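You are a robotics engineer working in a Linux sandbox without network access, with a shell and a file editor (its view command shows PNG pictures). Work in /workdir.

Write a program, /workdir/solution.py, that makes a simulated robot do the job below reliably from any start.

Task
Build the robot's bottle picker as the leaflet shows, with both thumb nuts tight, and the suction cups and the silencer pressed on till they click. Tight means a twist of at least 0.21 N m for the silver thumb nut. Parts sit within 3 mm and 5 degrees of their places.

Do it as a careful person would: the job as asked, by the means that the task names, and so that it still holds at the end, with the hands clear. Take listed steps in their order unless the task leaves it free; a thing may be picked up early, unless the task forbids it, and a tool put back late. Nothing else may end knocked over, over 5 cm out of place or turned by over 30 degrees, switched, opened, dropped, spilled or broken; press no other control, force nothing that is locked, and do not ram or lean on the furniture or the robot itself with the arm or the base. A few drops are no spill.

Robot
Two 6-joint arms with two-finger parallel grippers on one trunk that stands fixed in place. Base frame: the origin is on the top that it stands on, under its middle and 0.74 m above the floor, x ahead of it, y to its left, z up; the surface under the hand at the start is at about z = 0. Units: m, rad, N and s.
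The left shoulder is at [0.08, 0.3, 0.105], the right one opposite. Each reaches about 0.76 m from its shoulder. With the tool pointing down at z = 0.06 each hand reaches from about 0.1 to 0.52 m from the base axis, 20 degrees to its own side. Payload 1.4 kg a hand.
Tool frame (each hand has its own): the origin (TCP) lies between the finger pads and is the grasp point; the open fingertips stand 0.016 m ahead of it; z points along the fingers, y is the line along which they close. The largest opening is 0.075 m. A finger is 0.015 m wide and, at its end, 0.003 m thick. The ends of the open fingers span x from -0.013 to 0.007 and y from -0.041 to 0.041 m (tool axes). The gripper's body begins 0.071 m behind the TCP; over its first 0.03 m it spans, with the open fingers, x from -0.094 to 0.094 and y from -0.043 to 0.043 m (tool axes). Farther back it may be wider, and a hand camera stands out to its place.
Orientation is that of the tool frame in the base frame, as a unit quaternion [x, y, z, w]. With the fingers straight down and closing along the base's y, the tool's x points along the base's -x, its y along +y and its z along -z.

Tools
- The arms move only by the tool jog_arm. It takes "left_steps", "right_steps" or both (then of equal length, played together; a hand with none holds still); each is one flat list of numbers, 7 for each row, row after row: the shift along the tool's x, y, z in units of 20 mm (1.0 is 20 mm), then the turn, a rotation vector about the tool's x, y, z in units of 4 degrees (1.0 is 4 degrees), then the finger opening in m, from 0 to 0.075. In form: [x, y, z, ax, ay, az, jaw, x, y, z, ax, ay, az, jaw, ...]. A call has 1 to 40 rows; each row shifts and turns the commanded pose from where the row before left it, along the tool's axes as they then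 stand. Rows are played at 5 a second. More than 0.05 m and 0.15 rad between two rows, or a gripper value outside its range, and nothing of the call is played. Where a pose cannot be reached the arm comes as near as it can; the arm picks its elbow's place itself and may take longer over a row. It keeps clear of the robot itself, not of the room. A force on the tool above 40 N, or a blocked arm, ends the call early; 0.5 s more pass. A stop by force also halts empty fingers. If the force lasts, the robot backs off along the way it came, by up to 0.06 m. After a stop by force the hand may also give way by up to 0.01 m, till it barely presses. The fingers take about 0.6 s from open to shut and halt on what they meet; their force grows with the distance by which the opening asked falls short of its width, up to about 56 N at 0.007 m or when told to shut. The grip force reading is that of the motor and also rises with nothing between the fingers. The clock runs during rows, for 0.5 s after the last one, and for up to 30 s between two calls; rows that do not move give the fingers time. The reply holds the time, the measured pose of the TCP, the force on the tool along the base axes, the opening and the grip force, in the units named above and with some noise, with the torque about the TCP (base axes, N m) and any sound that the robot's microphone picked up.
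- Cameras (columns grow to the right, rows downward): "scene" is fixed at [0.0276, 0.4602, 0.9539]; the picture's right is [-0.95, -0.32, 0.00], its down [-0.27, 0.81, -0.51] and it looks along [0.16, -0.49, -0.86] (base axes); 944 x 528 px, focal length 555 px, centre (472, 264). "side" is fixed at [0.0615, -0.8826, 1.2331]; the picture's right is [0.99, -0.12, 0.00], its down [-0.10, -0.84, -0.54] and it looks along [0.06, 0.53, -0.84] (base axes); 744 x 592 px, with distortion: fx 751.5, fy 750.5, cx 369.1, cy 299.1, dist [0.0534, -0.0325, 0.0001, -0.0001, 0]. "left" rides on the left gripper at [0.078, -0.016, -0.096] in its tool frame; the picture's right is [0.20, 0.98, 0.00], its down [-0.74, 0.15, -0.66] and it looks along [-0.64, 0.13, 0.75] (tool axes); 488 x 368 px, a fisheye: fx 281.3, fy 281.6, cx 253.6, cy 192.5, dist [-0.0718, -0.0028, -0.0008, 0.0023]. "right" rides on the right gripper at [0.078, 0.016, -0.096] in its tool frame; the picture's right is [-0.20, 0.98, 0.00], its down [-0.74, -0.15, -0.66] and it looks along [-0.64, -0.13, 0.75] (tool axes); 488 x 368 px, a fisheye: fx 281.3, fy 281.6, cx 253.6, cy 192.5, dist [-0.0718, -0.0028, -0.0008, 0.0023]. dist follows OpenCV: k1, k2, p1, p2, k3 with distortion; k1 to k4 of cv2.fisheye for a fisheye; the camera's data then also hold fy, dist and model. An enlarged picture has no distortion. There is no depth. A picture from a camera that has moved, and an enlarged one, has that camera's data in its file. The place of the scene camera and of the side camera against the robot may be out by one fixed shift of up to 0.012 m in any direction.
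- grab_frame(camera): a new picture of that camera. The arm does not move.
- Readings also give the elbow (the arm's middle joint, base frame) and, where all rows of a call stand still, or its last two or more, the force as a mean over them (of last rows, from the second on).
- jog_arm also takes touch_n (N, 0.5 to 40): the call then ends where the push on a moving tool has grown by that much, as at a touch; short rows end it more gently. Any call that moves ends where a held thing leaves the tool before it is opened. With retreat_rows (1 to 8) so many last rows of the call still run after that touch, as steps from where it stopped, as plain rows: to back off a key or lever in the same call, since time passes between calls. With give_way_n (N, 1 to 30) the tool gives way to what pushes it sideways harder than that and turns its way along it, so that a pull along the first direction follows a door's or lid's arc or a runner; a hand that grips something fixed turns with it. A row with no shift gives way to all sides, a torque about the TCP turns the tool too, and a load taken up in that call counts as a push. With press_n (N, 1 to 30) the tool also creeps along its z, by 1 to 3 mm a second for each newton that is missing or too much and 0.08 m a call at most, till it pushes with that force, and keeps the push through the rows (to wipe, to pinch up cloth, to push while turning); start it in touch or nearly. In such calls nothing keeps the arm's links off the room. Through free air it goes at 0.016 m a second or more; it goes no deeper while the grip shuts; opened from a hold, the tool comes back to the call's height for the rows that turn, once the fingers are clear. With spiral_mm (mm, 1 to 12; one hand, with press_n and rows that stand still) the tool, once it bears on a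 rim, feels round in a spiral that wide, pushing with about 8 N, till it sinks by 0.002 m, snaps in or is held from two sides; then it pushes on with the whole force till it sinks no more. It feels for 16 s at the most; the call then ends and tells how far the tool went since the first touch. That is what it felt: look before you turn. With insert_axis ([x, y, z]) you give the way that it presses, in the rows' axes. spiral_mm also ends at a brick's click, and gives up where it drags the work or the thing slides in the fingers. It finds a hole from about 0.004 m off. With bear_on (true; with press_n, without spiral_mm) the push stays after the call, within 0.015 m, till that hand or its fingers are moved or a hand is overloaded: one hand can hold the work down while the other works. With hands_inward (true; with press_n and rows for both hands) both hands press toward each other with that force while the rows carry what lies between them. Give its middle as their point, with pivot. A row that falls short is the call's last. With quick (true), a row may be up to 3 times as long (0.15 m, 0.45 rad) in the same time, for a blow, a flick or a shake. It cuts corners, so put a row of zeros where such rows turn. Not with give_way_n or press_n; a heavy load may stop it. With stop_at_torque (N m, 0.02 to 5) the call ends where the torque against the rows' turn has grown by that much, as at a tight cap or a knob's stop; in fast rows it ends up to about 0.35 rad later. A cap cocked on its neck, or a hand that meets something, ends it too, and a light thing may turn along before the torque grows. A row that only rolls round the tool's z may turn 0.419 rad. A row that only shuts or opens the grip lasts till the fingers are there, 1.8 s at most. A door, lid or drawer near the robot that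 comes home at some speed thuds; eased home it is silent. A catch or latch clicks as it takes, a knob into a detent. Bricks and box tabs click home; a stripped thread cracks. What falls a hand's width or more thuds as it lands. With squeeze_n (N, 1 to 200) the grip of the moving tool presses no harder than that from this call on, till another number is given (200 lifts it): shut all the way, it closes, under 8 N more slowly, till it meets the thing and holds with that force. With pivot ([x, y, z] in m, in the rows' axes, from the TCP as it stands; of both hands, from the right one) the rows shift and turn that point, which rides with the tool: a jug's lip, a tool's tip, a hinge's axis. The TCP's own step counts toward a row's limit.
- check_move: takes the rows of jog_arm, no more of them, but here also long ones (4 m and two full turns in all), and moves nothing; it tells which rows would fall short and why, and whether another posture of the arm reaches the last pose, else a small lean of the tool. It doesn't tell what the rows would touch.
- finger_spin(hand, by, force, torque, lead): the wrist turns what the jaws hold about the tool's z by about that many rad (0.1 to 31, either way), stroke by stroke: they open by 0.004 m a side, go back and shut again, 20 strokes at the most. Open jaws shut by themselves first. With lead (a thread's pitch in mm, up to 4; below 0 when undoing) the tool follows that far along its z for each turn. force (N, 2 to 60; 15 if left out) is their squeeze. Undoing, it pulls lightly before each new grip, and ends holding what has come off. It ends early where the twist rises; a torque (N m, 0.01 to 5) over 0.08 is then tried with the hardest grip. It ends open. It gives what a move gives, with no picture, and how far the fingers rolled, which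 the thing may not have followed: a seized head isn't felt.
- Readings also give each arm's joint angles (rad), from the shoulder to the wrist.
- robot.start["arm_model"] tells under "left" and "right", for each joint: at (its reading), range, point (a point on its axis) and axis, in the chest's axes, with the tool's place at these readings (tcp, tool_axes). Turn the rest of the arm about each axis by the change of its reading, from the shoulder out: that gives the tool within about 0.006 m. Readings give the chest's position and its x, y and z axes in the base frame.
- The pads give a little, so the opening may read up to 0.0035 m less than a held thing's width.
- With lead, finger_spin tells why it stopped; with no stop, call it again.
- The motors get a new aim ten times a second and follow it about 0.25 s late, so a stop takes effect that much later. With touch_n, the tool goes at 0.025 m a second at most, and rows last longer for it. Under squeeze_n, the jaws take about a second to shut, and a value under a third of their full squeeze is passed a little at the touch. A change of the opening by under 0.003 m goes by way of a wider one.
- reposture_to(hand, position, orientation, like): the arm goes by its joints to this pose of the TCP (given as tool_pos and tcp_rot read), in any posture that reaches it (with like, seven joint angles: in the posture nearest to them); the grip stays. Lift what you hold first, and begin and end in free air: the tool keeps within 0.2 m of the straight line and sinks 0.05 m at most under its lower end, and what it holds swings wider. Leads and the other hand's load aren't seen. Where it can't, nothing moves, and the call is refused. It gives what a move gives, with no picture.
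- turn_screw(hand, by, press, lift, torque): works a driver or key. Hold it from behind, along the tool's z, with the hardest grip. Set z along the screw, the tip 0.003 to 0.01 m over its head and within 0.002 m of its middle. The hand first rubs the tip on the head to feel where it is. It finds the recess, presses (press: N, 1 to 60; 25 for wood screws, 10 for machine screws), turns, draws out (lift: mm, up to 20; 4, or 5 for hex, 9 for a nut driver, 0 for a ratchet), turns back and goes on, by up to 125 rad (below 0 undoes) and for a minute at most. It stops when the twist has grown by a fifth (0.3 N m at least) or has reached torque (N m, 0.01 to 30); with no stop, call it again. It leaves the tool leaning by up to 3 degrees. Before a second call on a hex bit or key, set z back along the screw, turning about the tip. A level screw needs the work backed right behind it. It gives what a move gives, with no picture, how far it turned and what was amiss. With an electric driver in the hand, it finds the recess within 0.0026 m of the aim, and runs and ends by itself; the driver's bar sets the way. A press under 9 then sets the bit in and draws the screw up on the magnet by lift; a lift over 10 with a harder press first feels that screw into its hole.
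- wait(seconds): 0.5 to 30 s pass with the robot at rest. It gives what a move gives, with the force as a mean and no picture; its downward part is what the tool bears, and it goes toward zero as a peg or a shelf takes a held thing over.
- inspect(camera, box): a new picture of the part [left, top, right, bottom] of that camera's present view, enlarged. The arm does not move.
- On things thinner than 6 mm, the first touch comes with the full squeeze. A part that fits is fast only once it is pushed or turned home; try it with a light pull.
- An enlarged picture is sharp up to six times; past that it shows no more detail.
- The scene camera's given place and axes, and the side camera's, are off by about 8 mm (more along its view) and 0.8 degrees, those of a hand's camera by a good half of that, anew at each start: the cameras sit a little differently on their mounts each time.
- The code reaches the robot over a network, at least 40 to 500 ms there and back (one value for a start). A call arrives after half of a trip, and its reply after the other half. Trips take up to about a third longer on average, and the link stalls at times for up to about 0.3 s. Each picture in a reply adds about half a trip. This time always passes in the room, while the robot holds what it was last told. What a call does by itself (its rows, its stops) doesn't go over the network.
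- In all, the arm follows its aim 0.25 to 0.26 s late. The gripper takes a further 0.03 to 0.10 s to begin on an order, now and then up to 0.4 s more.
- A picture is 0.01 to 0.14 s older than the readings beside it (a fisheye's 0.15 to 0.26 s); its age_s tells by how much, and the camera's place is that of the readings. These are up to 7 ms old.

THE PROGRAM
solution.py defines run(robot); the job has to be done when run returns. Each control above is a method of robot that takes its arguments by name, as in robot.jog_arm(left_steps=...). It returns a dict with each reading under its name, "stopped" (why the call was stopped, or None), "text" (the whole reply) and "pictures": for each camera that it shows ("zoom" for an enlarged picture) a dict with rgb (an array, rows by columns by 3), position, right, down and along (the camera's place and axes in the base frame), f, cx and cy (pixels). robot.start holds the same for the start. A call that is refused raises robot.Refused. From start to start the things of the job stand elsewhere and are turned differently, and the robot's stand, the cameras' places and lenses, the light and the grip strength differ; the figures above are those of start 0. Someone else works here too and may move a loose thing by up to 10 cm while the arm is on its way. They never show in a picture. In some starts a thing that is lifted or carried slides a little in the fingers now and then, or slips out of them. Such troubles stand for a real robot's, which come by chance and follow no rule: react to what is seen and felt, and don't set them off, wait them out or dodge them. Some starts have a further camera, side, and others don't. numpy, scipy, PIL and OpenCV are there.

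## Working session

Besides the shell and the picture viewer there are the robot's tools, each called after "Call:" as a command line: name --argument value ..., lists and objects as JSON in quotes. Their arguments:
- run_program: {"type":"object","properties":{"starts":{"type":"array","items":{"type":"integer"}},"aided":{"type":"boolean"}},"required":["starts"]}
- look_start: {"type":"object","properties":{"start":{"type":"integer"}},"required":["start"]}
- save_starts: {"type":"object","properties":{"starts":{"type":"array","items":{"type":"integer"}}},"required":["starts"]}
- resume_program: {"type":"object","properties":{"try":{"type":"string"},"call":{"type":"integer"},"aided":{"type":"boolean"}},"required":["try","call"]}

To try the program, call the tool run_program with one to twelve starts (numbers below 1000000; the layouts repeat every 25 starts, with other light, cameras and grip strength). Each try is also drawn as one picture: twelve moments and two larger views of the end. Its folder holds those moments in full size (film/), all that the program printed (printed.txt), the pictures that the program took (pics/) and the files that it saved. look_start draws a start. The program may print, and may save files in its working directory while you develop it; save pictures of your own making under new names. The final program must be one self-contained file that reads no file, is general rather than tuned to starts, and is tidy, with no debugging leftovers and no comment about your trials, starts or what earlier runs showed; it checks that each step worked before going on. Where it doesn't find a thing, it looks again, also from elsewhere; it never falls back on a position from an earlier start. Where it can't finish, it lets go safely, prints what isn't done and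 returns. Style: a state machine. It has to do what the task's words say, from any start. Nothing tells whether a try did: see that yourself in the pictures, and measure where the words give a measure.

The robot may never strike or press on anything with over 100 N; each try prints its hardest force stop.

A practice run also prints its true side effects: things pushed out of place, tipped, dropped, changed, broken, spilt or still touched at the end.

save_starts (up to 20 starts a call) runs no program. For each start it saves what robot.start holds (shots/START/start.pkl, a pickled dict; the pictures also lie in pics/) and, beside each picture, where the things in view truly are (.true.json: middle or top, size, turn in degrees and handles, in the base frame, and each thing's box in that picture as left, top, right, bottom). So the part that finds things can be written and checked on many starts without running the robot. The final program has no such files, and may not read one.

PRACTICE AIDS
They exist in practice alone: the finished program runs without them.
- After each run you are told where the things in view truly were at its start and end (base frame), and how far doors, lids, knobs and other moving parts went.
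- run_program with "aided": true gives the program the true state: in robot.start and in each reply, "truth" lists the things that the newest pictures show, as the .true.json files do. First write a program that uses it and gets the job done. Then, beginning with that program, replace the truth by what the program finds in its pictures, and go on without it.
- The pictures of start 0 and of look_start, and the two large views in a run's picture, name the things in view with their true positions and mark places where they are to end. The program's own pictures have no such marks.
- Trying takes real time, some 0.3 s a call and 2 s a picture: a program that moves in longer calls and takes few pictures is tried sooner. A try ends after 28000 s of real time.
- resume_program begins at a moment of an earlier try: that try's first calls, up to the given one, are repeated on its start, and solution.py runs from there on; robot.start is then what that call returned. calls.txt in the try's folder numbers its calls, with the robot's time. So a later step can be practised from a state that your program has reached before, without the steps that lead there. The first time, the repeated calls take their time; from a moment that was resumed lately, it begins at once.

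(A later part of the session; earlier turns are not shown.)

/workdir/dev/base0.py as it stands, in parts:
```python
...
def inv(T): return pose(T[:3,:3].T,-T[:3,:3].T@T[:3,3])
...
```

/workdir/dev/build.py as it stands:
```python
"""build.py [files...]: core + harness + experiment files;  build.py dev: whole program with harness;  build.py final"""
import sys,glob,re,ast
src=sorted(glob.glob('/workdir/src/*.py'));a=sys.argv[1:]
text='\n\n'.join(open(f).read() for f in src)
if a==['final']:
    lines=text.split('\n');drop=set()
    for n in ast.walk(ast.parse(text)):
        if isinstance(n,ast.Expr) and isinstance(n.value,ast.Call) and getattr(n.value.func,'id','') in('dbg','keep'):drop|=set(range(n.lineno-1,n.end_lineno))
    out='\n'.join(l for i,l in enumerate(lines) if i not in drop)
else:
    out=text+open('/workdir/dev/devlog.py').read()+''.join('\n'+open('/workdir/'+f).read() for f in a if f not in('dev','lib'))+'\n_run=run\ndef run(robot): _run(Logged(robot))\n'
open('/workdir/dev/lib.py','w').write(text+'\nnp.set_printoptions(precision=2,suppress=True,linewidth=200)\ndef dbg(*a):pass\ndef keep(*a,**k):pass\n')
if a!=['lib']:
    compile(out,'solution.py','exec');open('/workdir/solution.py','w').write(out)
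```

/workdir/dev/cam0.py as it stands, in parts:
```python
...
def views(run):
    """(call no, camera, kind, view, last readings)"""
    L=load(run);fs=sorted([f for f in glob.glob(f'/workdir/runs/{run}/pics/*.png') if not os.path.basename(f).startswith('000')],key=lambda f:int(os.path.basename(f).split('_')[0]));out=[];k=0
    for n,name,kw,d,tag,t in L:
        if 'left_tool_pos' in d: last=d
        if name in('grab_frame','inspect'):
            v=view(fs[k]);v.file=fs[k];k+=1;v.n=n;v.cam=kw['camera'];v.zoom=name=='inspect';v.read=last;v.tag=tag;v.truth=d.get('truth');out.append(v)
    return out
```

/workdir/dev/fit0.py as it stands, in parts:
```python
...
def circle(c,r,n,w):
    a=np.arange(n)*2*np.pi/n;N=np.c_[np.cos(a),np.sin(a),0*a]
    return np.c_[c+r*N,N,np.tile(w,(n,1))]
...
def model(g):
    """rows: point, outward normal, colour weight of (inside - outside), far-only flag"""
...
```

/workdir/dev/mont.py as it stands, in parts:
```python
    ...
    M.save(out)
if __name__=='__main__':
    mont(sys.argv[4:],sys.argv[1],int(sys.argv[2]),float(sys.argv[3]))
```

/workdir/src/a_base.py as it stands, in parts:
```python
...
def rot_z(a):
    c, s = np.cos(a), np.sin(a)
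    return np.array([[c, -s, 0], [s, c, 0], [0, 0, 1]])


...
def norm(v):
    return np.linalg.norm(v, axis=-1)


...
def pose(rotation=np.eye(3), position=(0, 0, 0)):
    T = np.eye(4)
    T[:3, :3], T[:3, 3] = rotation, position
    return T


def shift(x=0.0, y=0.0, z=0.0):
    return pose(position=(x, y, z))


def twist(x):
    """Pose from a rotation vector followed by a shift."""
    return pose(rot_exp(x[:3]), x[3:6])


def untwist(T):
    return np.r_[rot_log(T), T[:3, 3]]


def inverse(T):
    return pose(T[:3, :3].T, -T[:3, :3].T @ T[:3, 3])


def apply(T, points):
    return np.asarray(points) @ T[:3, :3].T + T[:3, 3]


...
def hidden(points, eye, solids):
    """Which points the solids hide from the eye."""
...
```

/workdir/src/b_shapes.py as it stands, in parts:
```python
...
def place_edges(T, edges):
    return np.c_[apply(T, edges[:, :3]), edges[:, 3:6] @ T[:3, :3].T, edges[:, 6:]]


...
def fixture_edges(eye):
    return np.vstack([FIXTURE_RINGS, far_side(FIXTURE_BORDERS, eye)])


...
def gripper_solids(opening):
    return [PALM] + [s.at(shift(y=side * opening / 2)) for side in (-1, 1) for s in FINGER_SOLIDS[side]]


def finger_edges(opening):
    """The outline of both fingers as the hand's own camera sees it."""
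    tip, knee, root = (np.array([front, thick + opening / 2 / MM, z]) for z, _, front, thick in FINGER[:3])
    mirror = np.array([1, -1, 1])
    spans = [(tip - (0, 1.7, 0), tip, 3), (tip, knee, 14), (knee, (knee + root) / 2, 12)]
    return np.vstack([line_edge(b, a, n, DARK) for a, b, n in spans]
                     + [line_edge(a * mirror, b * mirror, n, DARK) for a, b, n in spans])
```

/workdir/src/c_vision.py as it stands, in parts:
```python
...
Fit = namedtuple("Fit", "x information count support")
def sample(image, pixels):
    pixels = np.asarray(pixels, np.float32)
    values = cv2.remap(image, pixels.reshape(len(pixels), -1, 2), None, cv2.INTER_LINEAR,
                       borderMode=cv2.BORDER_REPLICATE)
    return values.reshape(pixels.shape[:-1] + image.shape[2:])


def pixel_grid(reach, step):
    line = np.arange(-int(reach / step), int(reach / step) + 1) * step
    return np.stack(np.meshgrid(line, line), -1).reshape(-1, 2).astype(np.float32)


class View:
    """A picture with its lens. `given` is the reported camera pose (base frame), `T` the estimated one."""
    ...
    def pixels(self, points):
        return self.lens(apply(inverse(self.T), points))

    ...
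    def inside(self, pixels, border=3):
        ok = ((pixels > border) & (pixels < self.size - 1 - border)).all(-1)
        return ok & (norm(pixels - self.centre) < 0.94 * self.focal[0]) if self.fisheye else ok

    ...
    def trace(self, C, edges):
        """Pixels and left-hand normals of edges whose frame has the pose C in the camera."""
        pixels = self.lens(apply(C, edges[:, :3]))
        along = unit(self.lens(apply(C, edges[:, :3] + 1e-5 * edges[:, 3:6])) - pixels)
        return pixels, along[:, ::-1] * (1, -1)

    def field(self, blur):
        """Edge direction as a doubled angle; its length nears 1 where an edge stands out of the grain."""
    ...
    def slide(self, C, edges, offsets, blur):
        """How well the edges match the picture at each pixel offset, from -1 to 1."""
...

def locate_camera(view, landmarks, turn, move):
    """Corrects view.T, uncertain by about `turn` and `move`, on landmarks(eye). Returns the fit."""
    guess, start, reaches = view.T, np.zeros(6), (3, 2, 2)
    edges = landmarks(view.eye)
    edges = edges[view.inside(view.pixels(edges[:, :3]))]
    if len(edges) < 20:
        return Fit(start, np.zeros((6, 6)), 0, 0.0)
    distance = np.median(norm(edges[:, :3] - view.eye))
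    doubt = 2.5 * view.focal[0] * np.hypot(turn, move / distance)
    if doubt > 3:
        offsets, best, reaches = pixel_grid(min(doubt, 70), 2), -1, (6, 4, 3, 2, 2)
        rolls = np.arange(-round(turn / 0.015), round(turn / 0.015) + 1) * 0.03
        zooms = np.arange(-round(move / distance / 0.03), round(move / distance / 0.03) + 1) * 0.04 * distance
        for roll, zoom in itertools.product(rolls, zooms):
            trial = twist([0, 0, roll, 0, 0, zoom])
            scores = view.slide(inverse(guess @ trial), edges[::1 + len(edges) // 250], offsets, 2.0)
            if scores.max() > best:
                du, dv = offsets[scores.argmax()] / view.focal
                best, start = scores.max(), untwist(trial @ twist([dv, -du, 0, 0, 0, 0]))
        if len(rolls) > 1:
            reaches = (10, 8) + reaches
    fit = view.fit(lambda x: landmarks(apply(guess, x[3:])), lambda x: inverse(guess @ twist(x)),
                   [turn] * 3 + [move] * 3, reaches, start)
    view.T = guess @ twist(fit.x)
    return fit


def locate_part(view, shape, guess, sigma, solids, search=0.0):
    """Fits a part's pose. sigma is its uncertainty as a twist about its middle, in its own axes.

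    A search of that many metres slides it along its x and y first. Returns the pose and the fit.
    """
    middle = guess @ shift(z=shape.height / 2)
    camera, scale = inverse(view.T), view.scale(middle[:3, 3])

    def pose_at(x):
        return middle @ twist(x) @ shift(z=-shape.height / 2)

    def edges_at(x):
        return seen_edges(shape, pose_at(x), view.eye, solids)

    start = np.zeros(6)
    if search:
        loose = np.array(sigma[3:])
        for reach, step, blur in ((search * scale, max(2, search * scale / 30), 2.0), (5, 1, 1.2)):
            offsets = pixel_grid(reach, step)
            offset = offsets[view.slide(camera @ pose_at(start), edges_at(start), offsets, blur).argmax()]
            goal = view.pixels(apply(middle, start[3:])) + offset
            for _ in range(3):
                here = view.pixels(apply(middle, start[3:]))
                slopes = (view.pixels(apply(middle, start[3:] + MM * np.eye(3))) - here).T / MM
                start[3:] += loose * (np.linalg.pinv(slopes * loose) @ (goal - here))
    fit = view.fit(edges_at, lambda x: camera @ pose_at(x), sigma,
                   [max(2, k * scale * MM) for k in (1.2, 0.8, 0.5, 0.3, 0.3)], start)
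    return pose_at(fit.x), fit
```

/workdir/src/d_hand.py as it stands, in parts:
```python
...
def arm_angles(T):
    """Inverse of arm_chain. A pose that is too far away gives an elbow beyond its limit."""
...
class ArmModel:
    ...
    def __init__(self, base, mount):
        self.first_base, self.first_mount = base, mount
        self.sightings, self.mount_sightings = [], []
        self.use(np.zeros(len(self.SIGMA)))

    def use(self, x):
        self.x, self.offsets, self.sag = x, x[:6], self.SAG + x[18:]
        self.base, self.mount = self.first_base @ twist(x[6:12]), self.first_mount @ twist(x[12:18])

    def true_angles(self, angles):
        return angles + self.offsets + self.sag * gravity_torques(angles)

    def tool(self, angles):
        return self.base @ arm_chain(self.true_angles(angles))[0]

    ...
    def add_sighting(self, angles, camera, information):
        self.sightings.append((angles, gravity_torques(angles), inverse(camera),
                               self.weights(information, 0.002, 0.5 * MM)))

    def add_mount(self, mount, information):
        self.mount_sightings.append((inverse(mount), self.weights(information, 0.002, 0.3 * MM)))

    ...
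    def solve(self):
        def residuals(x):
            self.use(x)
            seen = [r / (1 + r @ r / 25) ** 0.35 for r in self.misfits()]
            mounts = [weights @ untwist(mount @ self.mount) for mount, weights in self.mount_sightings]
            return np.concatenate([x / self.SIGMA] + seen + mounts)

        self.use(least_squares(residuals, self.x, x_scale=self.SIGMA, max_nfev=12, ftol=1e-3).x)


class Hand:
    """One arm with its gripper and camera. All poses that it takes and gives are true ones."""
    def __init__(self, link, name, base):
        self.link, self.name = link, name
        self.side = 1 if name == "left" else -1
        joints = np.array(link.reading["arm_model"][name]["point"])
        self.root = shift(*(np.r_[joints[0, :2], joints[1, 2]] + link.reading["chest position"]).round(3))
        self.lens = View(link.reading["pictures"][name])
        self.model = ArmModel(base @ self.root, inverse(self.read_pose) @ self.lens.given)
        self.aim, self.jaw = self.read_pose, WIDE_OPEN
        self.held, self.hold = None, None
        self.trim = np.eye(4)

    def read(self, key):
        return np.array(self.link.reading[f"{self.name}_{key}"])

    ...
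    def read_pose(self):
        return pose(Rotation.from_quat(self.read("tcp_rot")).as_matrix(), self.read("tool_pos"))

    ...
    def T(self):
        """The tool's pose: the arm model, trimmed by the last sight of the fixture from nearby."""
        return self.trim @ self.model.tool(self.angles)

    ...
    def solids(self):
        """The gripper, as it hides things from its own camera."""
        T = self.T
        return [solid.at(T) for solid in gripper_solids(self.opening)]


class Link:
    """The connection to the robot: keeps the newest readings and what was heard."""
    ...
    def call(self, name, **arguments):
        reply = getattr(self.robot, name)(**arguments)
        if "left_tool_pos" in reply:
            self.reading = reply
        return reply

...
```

View /workdir/start0/pics/000_scene.png

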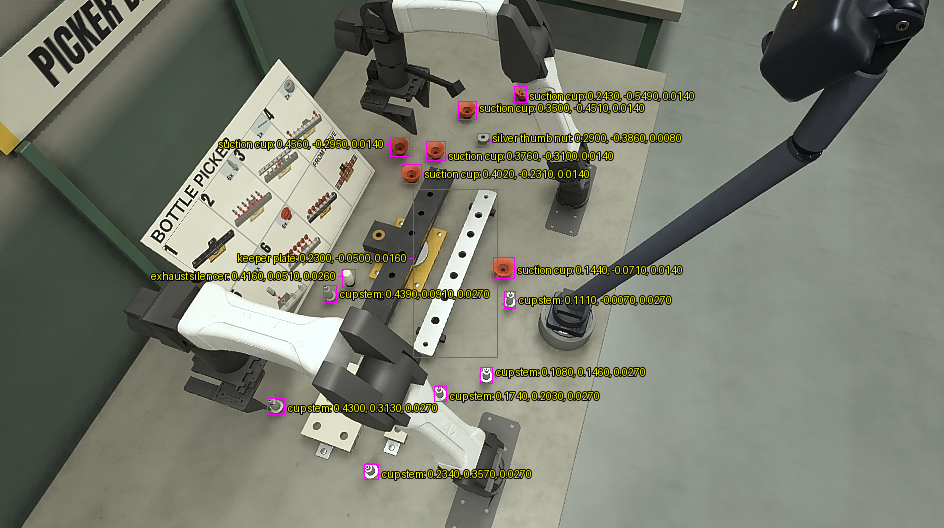

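```bash
cd /workdir && ls runs/005_start6/pics | head -80; ls runs/006_start0/pics; ls runs/005_start6; cat exp/e2.py; ls pics shots/0 shots/0/pics
```

```text
000_left.json
000_left.png
000_right.json
000_right.png
000_scene.json
000_scene.png
000_side.json
000_side.png
006_scene.json
006_scene.png
007_zoom.json
007_zoom.png
008_side.json
008_side.png
009_zoom.json
009_zoom.png
013_left.json
013_left.png
014_zoom.json
014_zoom.png
016_left.json
016_left.png
017_zoom.json
017_zoom.png
020_left.json
020_left.png
021_zoom.json
021_zoom.png
023_left.json
023_left.png
026_left.json
026_left.png
028_left.json
028_left.png
031_left.json
031_left.png
033_left.json
033_left.png
036_left.json
036_left.png
038_left.json
038_left.png
041_left.json
041_left.png
043_left.json
043_left.png
046_left.json
046_left.png
048_left.json
048_left.png
051_left.json
051_left.png
053_left.json
053_left.png
056_left.json
056_left.png
058_left.json
058_left.png
061_left.json
061_left.png
063_left.json
063_left.png
066_left.json
066_left.png
068_left.json
068_left.png
071_left.json
071_left.png
073_left.json
073_left.png
076_left.json
076_left.png
078_left.json
078_left.png
081_left.json
081_left.png
088_right.json
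088_right.png
089_zoom.json
089_zoom.png
000_left.json
000_left.png
000_right.json
000_right.png
000_scene.json
000_scene.png
000_side.json
000_side.png
003_left.json
003_left.png
004_zoom.json
004_zoom.png
010_left.json
010_left.png
011_zoom.json
011_zoom.png
016_left.json
016_left.png
017_zoom.json
017_zoom.png
022_left.json
022_left.png
023_zoom.json
023_zoom.png
028_left.json
028_left.png
029_zoom.json
029_zoom.png
034_left.json
034_left.png
035_zoom.json
035_zoom.png
040_right.json
040_right.png
041_zoom.json
041_zoom.png
047_right.json
047_right.png
048_zoom.json
048_zoom.png
053_right.json
053_right.png
054_zoom.json
054_zoom.png
059_right.json
059_right.png
060_zoom.json
060_zoom.png
066_right.json
066_right.png
067_zoom.json
067_zoom.png
072_right.json
072_right.png
calls.txt
film
film.png
log.pkl
pics
printed.txt
solution.py
def proj(c,p):
    d=np.array(p)-c['position']; z=d@c['along']
    return np.array([c['cx']+c['f']*(d@c['right'])/z, c['cy']+c['f']*(d@c['down'])/z]), c['f']/z
def run(robot):
    robot=Log(robot)
    kp=np.array([t for t in robot.start['truth'] if 'keeper' in t['name']][0]['centre'])
    rng=np.random.default_rng(1)
    arms={h:Arm(robot,h) for h in SIDE}
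    for h,a in arms.items():
        s=SIDE[h]
        a.go(down([.3,.36*s,.15],.2*s));a.go(down([.2,.5*s,.15],.96*s))
    for cam in ('scene','side'):
        if cam not in robot.start['pictures']: continue
        c=robot.start['pictures'][cam]
        robot.grab_frame(camera=cam)
        U=np.array([proj(c,kp+[x,y,0])[0] for x in (-.04,.2) for y in (-.22,.22)])
        robot.inspect(camera=cam,box=[*U.min(0),*U.max(0)])
    for h,a in arms.items():
        s=SIDE[h]
        a.go(down([.3,.36*s,.15],.2*s))
        for jaw in (0,.03,.075):
            a.go(a.cmd,jaw=jaw,rest=4); robot.grab_frame(camera=h); robot.inspect(camera=h,box=[140,80,370,310])
        n=0
        while n<24:
            p=np.array([rng.uniform(.16,.36),kp[1]+rng.uniform(-.25,.25),rng.uniform(.1,.17)])
            az=np.arctan2(p[1]-.3*s,p[0]-.06)
            T=down(p,az+rng.uniform(-1.3,1.3),rng.uniform(-.25,.3),rng.uniform(-.2,.2))
            if margin(h,T)<0.02: continue
            cp=T[:3,3]+T[:3,:3]@[.078,-.016*s,-.096]; d=T[:3,:3]@[-.4,.1*s,.9]; hit=cp+d*(.03-cp[2])/d[2]
            if abs(hit[0]-kp[0]-.06)>.05 or abs(hit[1]-kp[1])>.15: continue
            if np.linalg.norm(rlog(a.cmd[:3,:3].T@T[:3,:3]))>1.5: continue
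            n+=1
            a.go(T,rest=2); robot.grab_frame(camera=h)
        a.go(down([.3,.36*s,.15],.2*s));a.go(down([.2,.5*s,.15],.96*s))
pics:
m1.png
m2.png

shots/0:
pics
start.pkl

shots/0/pics:
000_left.json
000_left.png
000_left.true.json
000_right.json
000_right.png
000_right.true.json
000_scene.json
000_scene.png
000_scene.true.json
000_side.json
000_side.png
000_side.true.json
```

```bash
cd /workdir && rm -f dev/all.pkl dev/all2.pkl && mkdir -p dev/old && mv dev/a[0-9]*.py dev/old/ && python3 dev/build.py lib && cat > dev/off.py <<'EOF'
"""offline helpers"""
import sys,json,glob,os,pickle,time
sys.path.insert(0,'/workdir/dev')
from lib import *
from PIL import Image
def load(run,name='log.pkl'):
    f=open(f'/workdir/runs/{run}/{name}','rb');L=[]
    while True:
        try:L.append(pickle.load(f))
        except (EOFError,pickle.UnpicklingError):return L
def picture(f):
    d=json.load(open(f[:-4]+'.json'));d['rgb']=np.array(Image.open(f).convert('RGB'));return d
def view(f):
    v=View(picture(f));v.file=f;return v
def files(run):
    return sorted([f for f in glob.glob(f'/workdir/runs/{run}/pics/*.png') if not os.path.basename(f).startswith('000')],key=lambda f:int(os.path.basename(f).split('_')[0]))
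def views(run):
    L=load(run);fs=files(run);out=[];k=0
    for n,name,kw,d,tag,t in L:
        if 'left_tool_pos' in d: last=d
        if name in('grab_frame','inspect') and k<len(fs):
            v=view(fs[k]);k+=1;v.n=n;v.cam=kw['camera'];v.zoom=name=='inspect';v.read=last;v.truth=d.get('truth');out.append(v)
    return out
def start_of(run):
    s=load(run)[0][3]
    for c in s['pictures']: s['pictures'][c]['rgb']=picture(f'/workdir/runs/{run}/pics/000_{c}.png')['rgb']
    return s
class Fake:
    def __init__(s,start): s.start=start
def cell_truth(truth):
    kp=np.array([t for t in truth if 'keeper' in t['name']][0]['centre']);return shift(kp[0]+.105,kp[1],0)
def draw(v,items,k=2,C=None):
    """items: list of (edges in cell frame, colour)"""
    im=cv2.resize(np.ascontiguousarray(v.rgb),None,fx=k,fy=k,interpolation=cv2.INTER_CUBIC)
    for e,col in items:
        for u in v.pixels(e[:,:3]):
            if np.isfinite(u).all() and abs(u).max()<5000: cv2.circle(im,tuple(int(x) for x in ((u+.5)*k-.5)*16),12,col,-1,cv2.LINE_AA,4)
    return im
def sheet(ims,out,cols,labels=None,scale=1):
    if scale!=1: ims=[cv2.resize(i,None,fx=scale,fy=scale,interpolation=cv2.INTER_AREA) for i in ims]
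    h=max(i.shape[0] for i in ims);w=max(i.shape[1] for i in ims);M=np.zeros((h*((len(ims)+cols-1)//cols),w*cols,3),np.uint8)
    for k,i in enumerate(ims):
        i=np.ascontiguousarray(i).copy()
        if labels: cv2.putText(i,str(labels[k]),(3,14),0,.45,(0,0,0),3,cv2.LINE_AA);cv2.putText(i,str(labels[k]),(3,14),0,.45,(255,255,0),1,cv2.LINE_AA)
        M[k//cols*h:k//cols*h+i.shape[0],k%cols*w:k%cols*w+i.shape[1]]=i
    Image.fromarray(M).save(out)
EOF
cat > dev/t1.py <<'EOF'
from off import *
ims=[];lab=[]
for run in ('005_start0','005_start6','005_start11'):
    st=start_of(run);V=views(run);link=Link(Fake(st));B=inverse(cell_truth(st['truth']))
    for name in ('left','right'):
        link.reading=st;h=Hand(link,name,B)
        for v in V:
            if v.cam==name and v.zoom:
                link.reading=v.read;op=h.opening
                if op<.01:continue
                M=h.model.first_mount;v.T=M
                # zoom's own axes vs camera's
                rel=inverse(h.read_pose@M)@v.given
                v.T=M@rel
                fit=locate_camera(v,lambda eye:finger_edges(op),.007,.006)
                print(run,name,op,'rel',untwist(rel)*1e3,'mount',untwist(inverse(M@rel)@v.T)*1e3,fit.count,fit.support)
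                ims.append(draw(v,[(finger_edges(op),(255,0,0))],1));lab.append(run+name)
sheet(ims,'/workdir/pics/m1.png',4,lab,.7)
EOF
python3 dev/t1.py
```

```text
005_start0 left 0.0302 rel [-0.24  1.95 -0.36 -0.29 -0.14 -0.33] mount [ 0.29 -5.28 -0.27  3.52  1.72  4.32] 58 1.0
005_start0 left 0.0745 rel [-0.26  1.48  0.24 -0.33 -0.01 -0.35] mount [ 2.33 -5.34  0.05  3.56  1.72  5.18] 45 1.0
005_start0 right 0.03 rel [-2.18  0.02  0.83  0.29  0.13 -0.2 ] mount [-3.64 -0.52  2.18  2.2  -0.05 -8.74] 58 1.0
005_start0 right 0.0746 rel [-2.02  1.35 -0.2   0.    0.09 -0.23] mount [-2.98 -1.95  4.66  2.53  0.13 -8.76] 54 0.9642857142857143
005_start6 left 0.0298 rel [ 1.94  1.73 -2.16 -0.23  0.34  0.12] mount [ 7.13  1.23  1.31  2.8   2.77 -1.56] 58 1.0
005_start6 left 0.0748 rel [ 1.19  0.85 -1.31 -0.08  0.24 -0.1 ] mount [ 6.88  2.72 -0.89  2.55  2.87 -2.14] 49 1.0
005_start6 right 0.0299 rel [-1.76  0.62  1.14  0.09 -0.39 -0.4 ] mount [ 3.31  0.5   0.26 -1.61  2.43  0.27] 58 1.0
005_start6 right 0.0749 rel [-1.68 -0.27  1.99  0.16 -0.36 -0.37] mount [ 2.99  1.55  0.91 -1.63  2.39 -0.08] 49 1.0
005_start11 left 0.0299 rel [-1.26  2.3  -0.84 -0.33 -0.27 -0.41] mount [-4.98  0.01  4.83 -1.03 -0.45 -4.77] 58 1.0
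005_start11 left 0.0748 rel [-1.39  1.27  0.31 -0.17 -0.27 -0.41] mount [-4.16 -1.18  4.42 -0.95 -0.36 -4.91] 52 1.0
005_start11 right 0.0301 rel [-1.15 -0.47 -0.81 -0.02 -0.17 -0.09] mount [-3.51 -2.3   0.73 -1.23 -0.02 10.58] 57 0.9827586206896551
005_start11 right 0.0748 rel [-1.2  -0.11 -1.3  -0.02 -0.17 -0.09] mount [-1.02 -2.23  2.36 -1.27  0.21 11.19] 39 1.0
```

View /workdir/pics/m1.png

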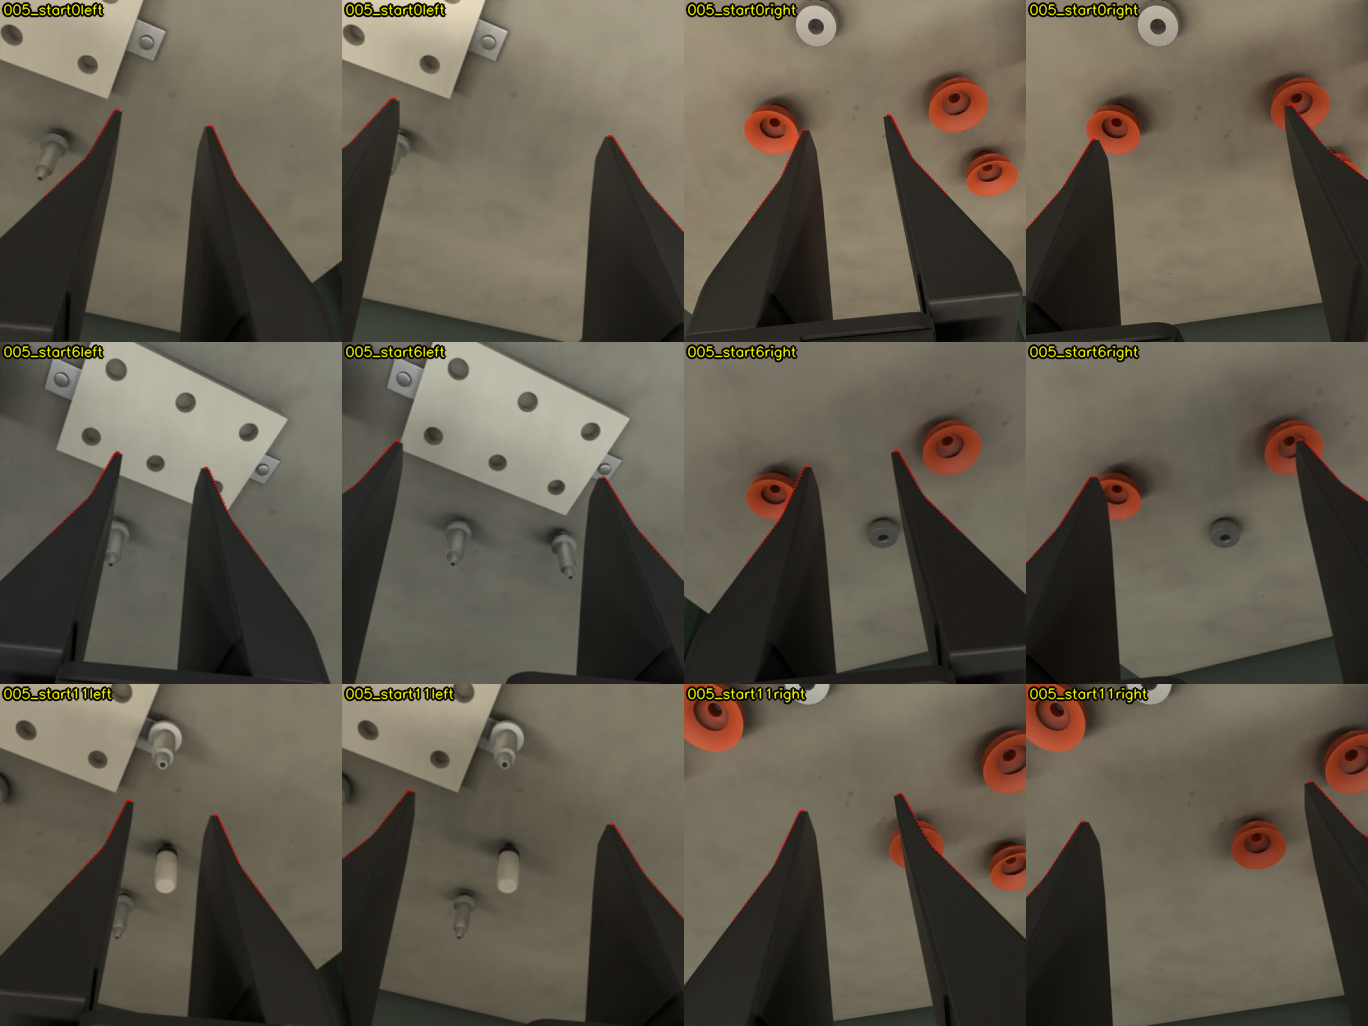

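```bash
cd /workdir && python3 - <<'EOF'
import re
s=open('src/c_vision.py').read()
old=s[s.index('def locate_camera'):s.index('def locate_part')]
new='''def peaks(scores, places, apart, count):
    """Indices of the best scores whose places lie apart from each other."""
    scores, found = np.array(scores, float), []
    while len(found) < count and np.isfinite(scores).any():
        found.append(int(scores.argmax()))
        scores[norm(places - places[found[-1]]) < apart] = -np.inf
    return found


def locate_camera(view, landmarks, turn, move):
    """Corrects view.T, uncertain by about `turn` and `move`, on landmarks(eye). Returns the fit."""
    guess, starts, reaches = view.T, [np.zeros(6)], (3, 2, 2)
    edges = landmarks(view.eye)
    edges = edges[view.inside(view.pixels(edges[:, :3]))]
    if len(edges) < 20:
        return Fit(starts[0], np.zeros((6, 6)), 0, 0.0)
    distance = np.median(norm(edges[:, :3] - view.eye))
    doubt = 2.5 * view.focal[0] * np.hypot(turn, move / distance)
    if doubt > 3:
        offsets = pixel_grid(min(doubt, 80), 2)
        rolls = np.arange(-round(turn / 0.015), round(turn / 0.015) + 1) * 0.03
        zooms = np.arange(-round(move / distance / 0.03), round(move / distance / 0.03) + 1) * 0.04 * distance
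        trials = [twist([0, 0, roll, 0, 0, zoom]) for roll in rolls for zoom in zooms]
        scores = np.array([view.slide(inverse(guess @ trial), edges[::1 + len(edges) // 250], offsets, 2.0)
                           for trial in trials])
        starts = [untwist(trials[scores[:, k].argmax()] @ twist([*(offsets[k] / view.focal)[::-1] * (1, -1), 0, 0, 0, 0]))
                  for k in peaks(scores.max(0), offsets, 14, min(len(rolls), 8))]
        reaches = (10, 8, 6, 4, 3, 2, 2)[0 if len(rolls) > 1 else 2:]
    fit = max((view.fit(lambda x: landmarks(apply(guess, x[3:])), lambda x: inverse(guess @ twist(x)),
                        [turn] * 3 + [move] * 3, reaches, start) for start in starts),
              key=lambda fit: fit.count * fit.support)
    view.T = guess @ twist(fit.x)
    return fit


def find_cell(view, landmarks):
    """Looks for the fixture all over the table in a fixed camera's picture. Sets view.T; returns the fit."""
    places = np.stack(np.meshgrid(np.arange(0.15, 0.55, 0.005), np.arange(-0.45, 0.45, 0.005), 0), -1).reshape(-1, 3)
    trials = []
    for yaw in np.arange(-20, 21, 4) * DEG:
        scores = []
        for strip in np.array_split(places, 9):
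            view.T = inverse(pose(rot_z(yaw), strip.mean(0))) @ view.given
            edges = landmarks(view.eye)[::3]
            nx, ny = view.trace(inverse(view.T), edges)[1].T
            pixels = view.pixels(edges[:, None, :3] + (strip - strip.mean(0)) @ rot_z(yaw))
            found = sample(view.field(1.8), pixels) * view.inside(pixels)[..., None]
            scores.extend(((nx * nx - ny * ny) @ found[..., 0] + 2 * nx * ny @ found[..., 1]) / len(edges))
        trials += [(scores[k], yaw, k) for k in peaks(scores, places, 0.02, 4)]
    results = []
    for _, yaw, k in sorted(trials)[-6:]:
        view.T = inverse(pose(rot_z(yaw), places[k])) @ view.given
        guess = view.T
        fit = view.fit(lambda x: landmarks(view.eye), lambda x: inverse(guess @ twist(x)),
                       [0.015] * 3 + [0.02] * 3, (5, 4, 3, 2, 2))
        results.append((fit, guess @ twist(fit.x)))
    fit, view.T = max(results, key=lambda result: result[0].count)
    return fit


'''
open('src/c_vision.py','w').write(s.replace(old,new))
EOF
python3 dev/build.py lib && cat > dev/t2.py <<'EOF'
from off import *
KS=[s.at(KEEPER_REST) for s in KEEPER.solids]
def marks(eye,extra=[]):
    e=np.vstack([fixture_edges(eye),place_edges(KEEPER_REST,KEEPER.edges(apply(inverse(KEEPER_REST),eye)))])
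    return e[~hidden(e[:,:3],eye,FIXTURE_SOLIDS+KS+extra)]
def truth(n):
    out={}
    for f in glob.glob(f'/workdir/shots/{n}/pics/*.true.json'):
        d=json.load(open(f))
        for t in (d if isinstance(d,list) else d['things']): out[(t['name'],tuple(t['centre']))]=t
    return list(out.values())
if __name__=='__main__':
  ims=[];lab=[]
  for n in range(12):
    st=pickle.load(open(f'/workdir/shots/{n}/start.pkl','rb'));C=cell_truth(truth(n))
    for c in ('scene','side'):
        if c not in st['pictures']:continue
        v=View(st['pictures'][c]);t=time.time();fit=find_cell(v,marks)
        print(n,c,v.size,fit.count,round(fit.support,2),untwist(inverse(C)@v.given@inverse(v.T))*1e3,round(time.time()-t,1),st['chest position'])
        ims.append(cv2.resize(draw(v,[(marks(v.eye),(255,0,0))],1),(400,260),interpolation=cv2.INTER_AREA));lab.append(f'{n}{c}')
  sheet(ims,'/workdir/pics/m1.png',4,lab)
EOF
python3 dev/t2.py
```

```text
0 scene [944 528] 452 0.88 [-15.96  -1.17  -9.94  -1.29  -9.9    1.45] 2.4 [0.0001, 0.0, 0.1049]
0 side [744 592] 325 0.63 [ 3.82  8.2   0.54  0.15 11.39  4.44] 2.5 [0.0001, 0.0, 0.1049]
1 scene [944 528] 428 0.85 [ 9.91 -3.46  4.57  1.63  7.1  -8.22] 2.4 [0.0001, -0.0001, 0.1049]
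1 side [744 592] 378 0.74 [  4.65 -11.16  -4.05   7.29  -3.86 -16.79] 2.4 [0.0001, -0.0001, 0.1049]
2 scene [944 528] 427 0.83 [-6.55  3.44  2.08 -0.53 -8.   -3.98] 2.4 [-0.0003, 0.0001, 0.1051]
2 side [744 592] 368 0.73 [-3.53 -5.24 -3.02  9.59 -3.27 -0.57] 2.4 [-0.0003, 0.0001, 0.1051]
3 scene [944 528] 499 0.97 [  1.51   4.63 -16.29  -6.56   9.85 -14.62] 2.4 [0.0, -0.0, 0.1051]
3 side [744 592] 420 0.83 [ 0.07 -4.8  -6.35 -0.4   2.67  5.2 ] 2.5 [0.0, -0.0, 0.1051]
4 scene [944 528] 420 0.82 [ 1.63  2.    2.59 -9.8  -6.2   9.  ] 2.4 [-0.0001, 0.0, 0.1051]
4 side [744 592] 420 0.82 [ -0.6    2.6  -12.11 -12.38 -11.13   0.91] 2.5 [-0.0001, 0.0, 0.1051]
5 scene [944 528] 485 0.94 [ -4.17  15.56   5.32 -14.84  17.82  -3.67] 2.6 [0.0, 0.0001, 0.105]
5 side [744 592] 408 0.79 [-2.91 -3.9  -0.45 -2.21 10.54 -0.51] 2.8 [0.0, 0.0001, 0.105]
6 scene [944 528] 441 0.86 [10.37 -4.8   1.2  -1.53 28.    5.96] 2.6 [-0.0, -0.0001, 0.1049]
6 side [744 592] 369 0.72 [-8.95 -6.54 -9.81  1.95 -6.58 -4.66] 2.7 [-0.0, -0.0001, 0.1049]
7 scene [944 528] 503 0.98 [  2.19 -13.49   6.97  16.53   9.85   9.93] 2.4 [0.0, 0.0001, 0.1049]
7 side [744 592] 367 0.71 [  8.24  -8.87   1.59  19.    21.99 -12.25] 2.5 [0.0, 0.0001, 0.1049]
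8 scene [944 528] 415 0.82 [ 3.73  2.72 -3.42 -2.84 -2.1  -2.28] 2.3 [-0.0, -0.0001, 0.105]
8 side [744 592] 377 0.74 [-4.47 -7.04  2.55 -7.71 -5.1  -5.57] 2.4 [-0.0, -0.0001, 0.105]
9 scene [944 528] 376 0.74 [ 5.29 -0.82 -6.92  1.38  0.26 11.93] 2.4 [0.0001, 0.0, 0.1051]
9 side [744 592] 405 0.8 [-2.18 -3.46  2.61  3.64 13.79 -2.26] 2.5 [0.0001, 0.0, 0.1051]
10 scene [944 528] 367 0.71 [ 2.12 -3.4  -1.03 19.65  6.29 -5.46] 2.5 [-0.0, 0.0, 0.1051]
10 side [744 592] 447 0.87 [ -6.78   4.41 -11.28  -7.67  -7.41   2.19] 2.5 [-0.0, 0.0, 0.1051]
11 scene [944 528] 461 0.9 [-13.84  -6.69  -4.74  -3.56 -11.33  11.01] 2.4 [-0.0001, -0.0002, 0.105]
11 side [744 592] 361 0.7 [  4.32 -10.87  -0.52   2.17  -3.4    9.59] 2.5 [-0.0001, -0.0002, 0.105]
```

```bash
cd /workdir && python3 - <<'EOF'
s=open('src/d_hand.py').read()
s=s.replace('''        self.sightings, self.mount_sightings = [], []
''','''        self.sightings, self.mount_sightings = [], []
        self.spread = np.diag(self.SIGMA)
''')
s=s.replace('''        self.use(least_squares(residuals, self.x, x_scale=self.SIGMA, max_nfev=12, ftol=1e-3).x)
''','''        solution = least_squares(residuals, self.x, x_scale=self.SIGMA, max_nfev=12, ftol=1e-3)
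        self.spread = np.linalg.cholesky(np.linalg.inv(solution.jac.T @ solution.jac)).T
        self.use(solution.x)

    def doubt(self, angles):
        """The likely error of the camera's direction and of its place at these readings."""
        x, camera, errors = self.x, inverse(self.tool(angles) @ self.mount), []
        for change in self.spread:
            self.use(x + 0.01 * change)
            errors.append(untwist(camera @ self.tool(angles) @ self.mount) / 0.01)
        self.use(x)
        errors = norm(np.transpose(errors))
        return errors[:3].max(), errors[3:].max()
''')
open('src/d_hand.py','w').write(s)
EOF
python3 dev/build.py lib && cat > dev/t3.py <<'EOF'
from t2 import *
for run in sys.argv[1:]:
    st=start_of(run);V=views(run);link=Link(Fake(st));B=inverse(cell_truth(st['truth']))
    for name in ('left','right'):
        link.reading=st;h=Hand(link,name,B);m=h.model
        W=[v for v in V if v.cam==name]
        for v in W[:6]:
            link.reading=v.read;op=h.opening
            if v.zoom and op>.01:
                v.T=m.mount;fit=locate_camera(v,lambda eye:finger_edges(op),.007,.006);m.add_mount(v.T,fit.information)
        m.solve()
        for k,v in enumerate(W[6:]):
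            link.reading=v.read;t=time.time()
            v.T=g=h.T@m.mount;turn,move=m.doubt(h.angles);G=[s.at(inverse(m.mount)) for s in gripper_solids(h.opening)];S=h.solids()
            fit=locate_camera(v,lambda eye:marks(eye,S),turn+.003,move+.001);t1=time.time()
            tcp=(v.T@inverse(m.mount))[:3,3]-h.T[:3,3]
            print(run,name,k,'doubt %.3f %.1f'%(turn,move*1e3),fit.count,'%.2f'%fit.support,untwist(inverse(g)@v.T)*1e3,'tcp',tcp*1e3,end=' ')
            if k<8 and fit.support>.6: m.add_sighting(h.angles,v.T,fit.information);m.solve()
            print('%.1f %.1f'%(t1-t,time.time()-t1))
        print(m.x*1e3)
EOF
python3 dev/t3.py 005_start6
```

```text
005_start6 left 0 doubt 0.080 21.4 230 0.83 [133.64  19.65 -31.38  13.62  13.1    0.43] tcp [ 4.15 15.35 -2.89] 1.1 0.0
005_start6 left 1 doubt 0.006 1.9 358 0.97 [ 2.62  0.94 -5.19  1.11  0.48 -0.41] tcp [-0.76  0.9   0.53] 0.1 0.0
005_start6 left 2 doubt 0.005 1.9 275 0.95 [ 0.68  3.25  5.33  2.43  2.5  -0.91] tcp [2.89 1.89 1.7 ] 0.1 0.0
005_start6 left 3 doubt 0.004 0.9 339 0.98 [-4.94  0.62  0.85 -1.86  0.27  0.76] tcp [ 1.83 -1.09 -0.16] 0.0 0.1
005_start6 left 4 doubt 0.002 0.4 351 0.97 [ 3.04  1.63 -2.9  -0.29  0.09  0.05] tcp [-0.19  0.11 -0.22] 0.0 0.0
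005_start6 left 5 doubt 0.002 0.6 391 0.98 [-3.06  1.34 -3.12  0.83 -0.01  0.15] tcp [-0.05  1.06  0.19] 0.0 0.1
005_start6 left 6 doubt 0.002 0.4 280 0.94 [-1.31  1.48  1.04 -0.27  0.29  0.41] tcp [ 0.39 -0.48  0.03] 0.0 0.1
005_start6 left 7 doubt 0.002 0.5 304 0.95 [-1.26  8.48  3.37  1.31 -0.79 -0.37] tcp [ 2.1   1.24 -0.58] 0.0 0.1
005_start6 left 8 doubt 0.002 0.4 337 0.96 [-2.97  1.02  1.53 -0.13  0.27  0.54] tcp [ 0.03 -0.84  0.13] 0.0 0.0
005_start6 left 9 doubt 0.002 0.5 338 0.94 [ 0.85 -1.22 -0.09 -1.01 -0.24 -0.01] tcp [-1.19 -0.02 -0.27] 0.0 0.0
005_start6 left 10 doubt 0.001 0.5 413 0.97 [-2.33 -3.07  4.08  0.24 -1.25 -0.55] tcp [-1.11 -0.   -0.18] 0.0 0.0
005_start6 left 11 doubt 0.002 0.4 354 0.98 [ 1.05  1.64  1.36  0.48 -0.08  0.29] tcp [-0.48  0.54 -0.3 ] 0.0 0.0
005_start6 left 12 doubt 0.003 0.6 276 0.97 [-0.99  1.25  0.62 -0.8   0.04  0.09] tcp [ 0.55 -0.37 -0.03] 0.0 0.0
005_start6 left 13 doubt 0.002 0.5 326 0.98 [-0.74 -0.03  1.72  0.05 -0.   -0.25] tcp [-0.04  0.02  0.27] 0.0 0.0
005_start6 left 14 doubt 0.002 0.5 392 0.96 [-0.91  1.06  2.97 -0.2  -1.7  -1.11] tcp [-1.84  0.56 -0.21] 0.0 0.0
005_start6 left 15 doubt 0.002 0.6 151 0.99 [ 5.1  -2.52  1.21 -0.45  0.69  0.16] tcp [-0.73 -0.15 -0.18] 0.0 0.0
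005_start6 left 16 doubt 0.002 0.8 276 0.96 [ 0.47  5.33  1.67  1.17 -0.76 -0.35] tcp [ 1.95  0.66 -0.1 ] 0.0 0.0
005_start6 left 17 doubt 0.003 0.5 166 0.99 [ 7.73  1.11  2.76 -0.16  0.37 -0.05] tcp [-0.24  0.57 -0.12] 0.0 0.0
005_start6 left 18 doubt 0.002 0.3 320 0.94 [ 3.14 -1.1  -1.75 -0.44 -0.   -0.08] tcp [-0.68  0.18 -0.15] 0.0 0.0
005_start6 left 19 doubt 0.001 0.4 351 0.95 [ 2.11  2.29  1.26  0.39  0.66 -0.09] tcp [0.76 0.22 0.12] 0.0 0.0
005_start6 left 20 doubt 0.002 0.4 210 0.98 [-0.3   5.7   0.58  0.2  -0.24  0.02] tcp [ 0.84  0.28 -0.33] 0.0 0.0
005_start6 left 21 doubt 0.003 0.6 287 0.98 [ 7.87  0.62  3.38 -0.76  0.02 -0.43] tcp [-0.81  1.   -0.03] 0.0 0.0
005_start6 left 22 doubt 0.002 0.4 283 0.99 [-0.95  7.1   6.24 -0.19 -0.39  0.39] tcp [ 0.53  0.62 -0.38] 0.0 0.0
005_start6 left 23 doubt 0.003 0.6 299 0.99 [ 3.42 -1.86 -2.57  0.18 -0.71  0.07] tcp [ 0.26  0.93 -0.61] 0.0 0.0
[  9.32  -4.84  -5.83 132.71 -23.52  12.79  10.76   0.3    9.32  32.13   0.08  -6.56  11.27   2.37  -1.17   2.74   3.23  -2.08  -0.    -0.46   0.37   3.73   0.3    0.  ]
005_start6 right 0 doubt 0.078 22.9 316 0.98 [-21.74 -29.91  44.11   7.87  -1.18  -0.76] tcp [-3.    3.37  0.94] 1.2 0.0
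005_start6 right 1 doubt 0.004 2.2 207 0.95 [ 4.15  2.94 -3.09 -0.63  1.15  0.16] tcp [0.49 0.23 0.45] 0.0 0.0
005_start6 right 2 doubt 0.003 1.0 415 0.97 [-3.52  1.56  0.77  0.6  -0.65 -0.89] tcp [-0.86  0.62  0.57] 0.0 0.0
005_start6 right 3 doubt 0.003 0.5 174 1.00 [ 2.6  -4.29  2.22 -0.37  0.01 -0.73] tcp [ 0.87 -0.69  0.46] 0.0 0.1
005_start6 right 4 doubt 0.002 0.4 353 0.96 [ 0.72  3.88  0.58  0.49 -0.   -0.26] tcp [-0.65  0.79 -0.05] 0.0 0.0
005_start6 right 5 doubt 0.003 0.9 253 0.99 [ 2.5  -5.05 -2.93  1.33  0.19 -0.18] tcp [-0.    0.72  0.06] 0.0 0.1
005_start6 right 6 doubt 0.002 0.4 436 0.97 [-3.39 -1.11  1.83 -0.61 -0.26  0.45] tcp [ 0.73 -0.46 -0.22] 0.0 0.1
005_start6 right 7 doubt 0.002 0.5 363 0.98 [-5.17 -2.22 -0.   -0.91 -0.25 -0.08] tcp [ 0.87 -0.89  0.13] 0.0 0.1
005_start6 right 8 doubt 0.002 0.5 304 0.97 [ 0.36 -1.68  1.4   0.75  0.5  -0.58] tcp [0.06 0.48 0.78] 0.0 0.0
005_start6 right 9 doubt 0.003 0.6 223 0.97 [-1.62 -2.42  1.    0.28  0.99  0.25] tcp [ 1.15 -0.11  0.38] 0.0 0.0
005_start6 right 10 doubt 0.002 0.4 304 0.99 [-2.8  -0.5   0.35  0.92 -0.36  0.14] tcp [ 0.04  0.87 -0.11] 0.0 0.0
005_start6 right 11 doubt 0.002 0.5 302 0.98 [ 0.19  0.03 -1.13  0.79 -0.19 -1.02] tcp [-0.77  0.87  0.6 ] 0.0 0.0
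005_start6 right 12 doubt 0.002 0.6 372 0.97 [-0.31  1.66 -1.84  0.29  0.06 -0.83] tcp [-0.34  0.42  0.8 ] 0.0 0.0
005_start6 right 13 doubt 0.002 0.3 397 0.92 [ 0.66 -1.81 -1.26 -0.99  0.02 -0.68] tcp [ 1.05 -0.9   0.2 ] 0.0 0.0
005_start6 right 14 doubt 0.002 0.4 356 0.97 [ 2.33 -0.4   1.74 -0.71  0.8   0.9 ] tcp [ 0.91 -0.85 -0.23] 0.0 0.0
005_start6 right 15 doubt 0.002 0.5 357 0.95 [ 1.23  2.67 -3.18 -0.39  0.64  0.07] tcp [0.27 0.29 0.3 ] 0.0 0.0
005_start6 right 16 doubt 0.002 0.5 155 0.95 [ 2.8  -0.12  0.62  1.21  0.76 -0.03] tcp [0.5  1.15 0.2 ] 0.0 0.0
005_start6 right 17 doubt 0.001 0.3 430 0.98 [-0.56 -2.53  0.9  -0.19 -0.09  0.02] tcp [ 0.15 -0.46 -0.09] 0.0 0.0
005_start6 right 18 doubt 0.001 0.4 378 0.97 [ 0.82  0.02 -0.04  0.56 -0.71 -0.4 ] tcp [-1.02  0.05 -0.33] 0.0 0.0
005_start6 right 19 doubt 0.002 0.6 496 0.97 [ 1.52  0.26  1.45  0.02 -0.55  0.45] tcp [-0.12  0.14 -0.84] 0.0 0.0
005_start6 right 20 doubt 0.002 0.3 358 0.98 [-1.19 -0.21 -2.41 -0.83  0.11 -0.39] tcp [ 0.73 -0.52  0.4 ] 0.0 0.0
005_start6 right 21 doubt 0.001 0.3 228 0.99 [ 3.29 -1.99  0.46  0.41  0.08  0.05] tcp [-0.2  -0.18 -0.25] 0.0 0.0
005_start6 right 22 doubt 0.001 0.3 375 0.97 [ 1.01 -1.14 -2.07  0.13  0.1   0.05] tcp [ 0.02 -0.01 -0.05] 0.0 0.0
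005_start6 right 23 doubt 0.001 0.3 365 0.99 [ 0.86  0.73 -0.09  0.64 -0.44 -0.7 ] tcp [-0.84  0.78  0.18] 0.0 0.0
[ -0.76  -7.2   -7.07  -5.19   8.   -47.87  -3.46  -7.95  -0.76  -1.87  -0.82  -3.33   0.98   1.64   1.98  -1.55   1.96  -0.52   0.    -0.02  -0.16  -2.34   1.75  -0.  ]
```

```bash
cd /workdir && cat > dev/t4.py <<'EOF'
from t2 import *
D={}
for run in ('005_start0','005_start6','005_start11'):
    st=start_of(run);V=views(run);link=Link(Fake(st));B=inverse(cell_truth(st['truth']))
    for name in ('left','right'):
        link.reading=st;h=Hand(link,name,B);m=h.model
        W=[v for v in V if v.cam==name]
        for v in W[:6]:
            link.reading=v.read;op=h.opening
            if v.zoom and op>.01:
                v.T=m.mount;fit=locate_camera(v,lambda eye:finger_edges(op),.007,.006);m.add_mount(v.T,fit.information)
        m.solve();A=[h.angles];sup=[]
        for k,v in enumerate(W[6:]):
            link.reading=v.read
            v.T=g=h.T@m.mount;turn,move=m.doubt(h.angles);S=h.solids()
            fit=locate_camera(v,lambda eye:marks(eye,S),turn+.003,move+.001);sup.append(fit.support)
            m.add_sighting(h.angles,v.T,fit.information);m.solve();A.append(h.angles)
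        A=np.array(A);sg=np.sign(np.diff(A,axis=0))
        R=np.array([arm_angles(inverse(m.base)@inverse(c)@inverse(m.mount))-m.true_angles(a) for a,_,c,_ in m.sightings])
        print(run,name,'min support %.2f'%min(sup),'rms',R.std(0)*1e3,'backlash',(R*sg).mean(0)*1e3,'after',(R-sg*(R*sg).mean(0)).std(0)*1e3)
        print('   ',m.x*1e3)
        link.reading=st;print('    home err',(h.T[:3,3]-(B@h.read_pose)[:3,3])*1e3)
        D[run,name]=(m,A,R)
pickle.dump(D,open('/tmp/D.pkl','wb'))
EOF
python3 dev/t4.py
```

```text
005_start0 left min support 0.91 rms [2.17 2.09 3.29 2.53 2.05 1.49] backlash [-0.93 -1.01 -1.3  -0.4  -1.18 -0.17] after [1.96 1.84 3.04 2.49 1.67 1.48]
    [  3.15   1.01 -26.06  16.41 -13.09  -5.17   5.58 -12.12   3.15  -1.39  -0.35  -5.78   3.86  -5.71  -1.17   3.58   1.81   4.66   0.     0.06  -0.87  -2.92   1.62   0.  ]
    home err [-1.41 -0.35  0.33]
005_start0 right min support 0.95 rms [1.52 2.29 3.06 2.62 1.5  2.08] backlash [-0.74 -0.55 -0.88  0.11 -0.77 -0.12] after [1.34 2.23 2.93 2.62 1.29 2.08]
    [  5.05  -6.45  -9.22  -0.09 -32.47  42.98  -4.27  -7.11   5.05  -0.08   4.69  -2.73  -4.66  -1.84   3.32   2.46   0.18  -9.22  -0.    -0.25  -0.63  -0.68   3.1    0.  ]
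    home err [0.18 0.94 0.48]
005_start6 left min support 0.83 rms [2.16 2.23 2.37 2.5  2.37 1.8 ] backlash [-0.71 -0.68 -0.51 -0.91 -0.19 -0.22] after [2.03 2.11 2.32 2.34 2.36 1.8 ]
    [  8.14  -3.08  -3.07 135.39 -25.61  14.29  11.33  -3.3    8.14  32.9    0.79  -7.37  11.3    2.87  -1.05   2.71   3.25  -2.16   0.    -0.46  -0.54  -0.31   0.59   0.  ]
    home err [-0.21  0.84  0.56]
005_start6 right min support 0.92 rms [1.6  2.44 3.56 2.94 1.24 1.74] backlash [-0.6  -0.03 -0.06  0.37 -0.32  0.73] after [1.49 2.44 3.56 2.92 1.19 1.59]
    [ -0.98 -10.66  -7.87  -2.21  12.42 -48.29  -9.22  -9.28  -0.98  -1.21  -1.37  -4.27   2.47   1.41   1.3   -1.48   2.01  -0.8    0.     0.03  -0.95  -2.5    2.39   0.  ]
    home err [-0.6   2.42  0.21]
005_start11 left min support 0.92 rms [2.05 1.93 3.09 2.08 2.06 1.63] backlash [-0.93 -0.51 -0.32 -0.05 -1.38 -0.28] after [1.83 1.86 3.08 2.08 1.51 1.61]
    [  4.68  -3.44 -23.54  41.74 -28.12   8.13   3.57 -12.05   4.68   5.04   1.9   -7.05  -5.11  -0.12   4.13  -0.91  -0.77  -5.35   0.     0.07  -0.48  -1.23   1.65   0.  ]
    home err [-1.85 -0.09  0.72]
005_start11 right min support 0.93 rms [1.47 2.16 3.05 2.46 1.4  2.03] backlash [-0.67 -0.15 -0.45  0.06 -0.76  0.07] after [1.32 2.15 3.01 2.46 1.18 2.03]
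    [ -0.06 -11.51 -21.02  36.86  -3.39  68.19  -7.61   2.08  -0.07   5.63   4.76  -5.69  -2.49  -3.78   0.12  -1.23   0.02  10.64   0.    -0.19  -0.82  -0.46   5.19   0.  ]
    home err [-0.17  1.36  0.01]
```

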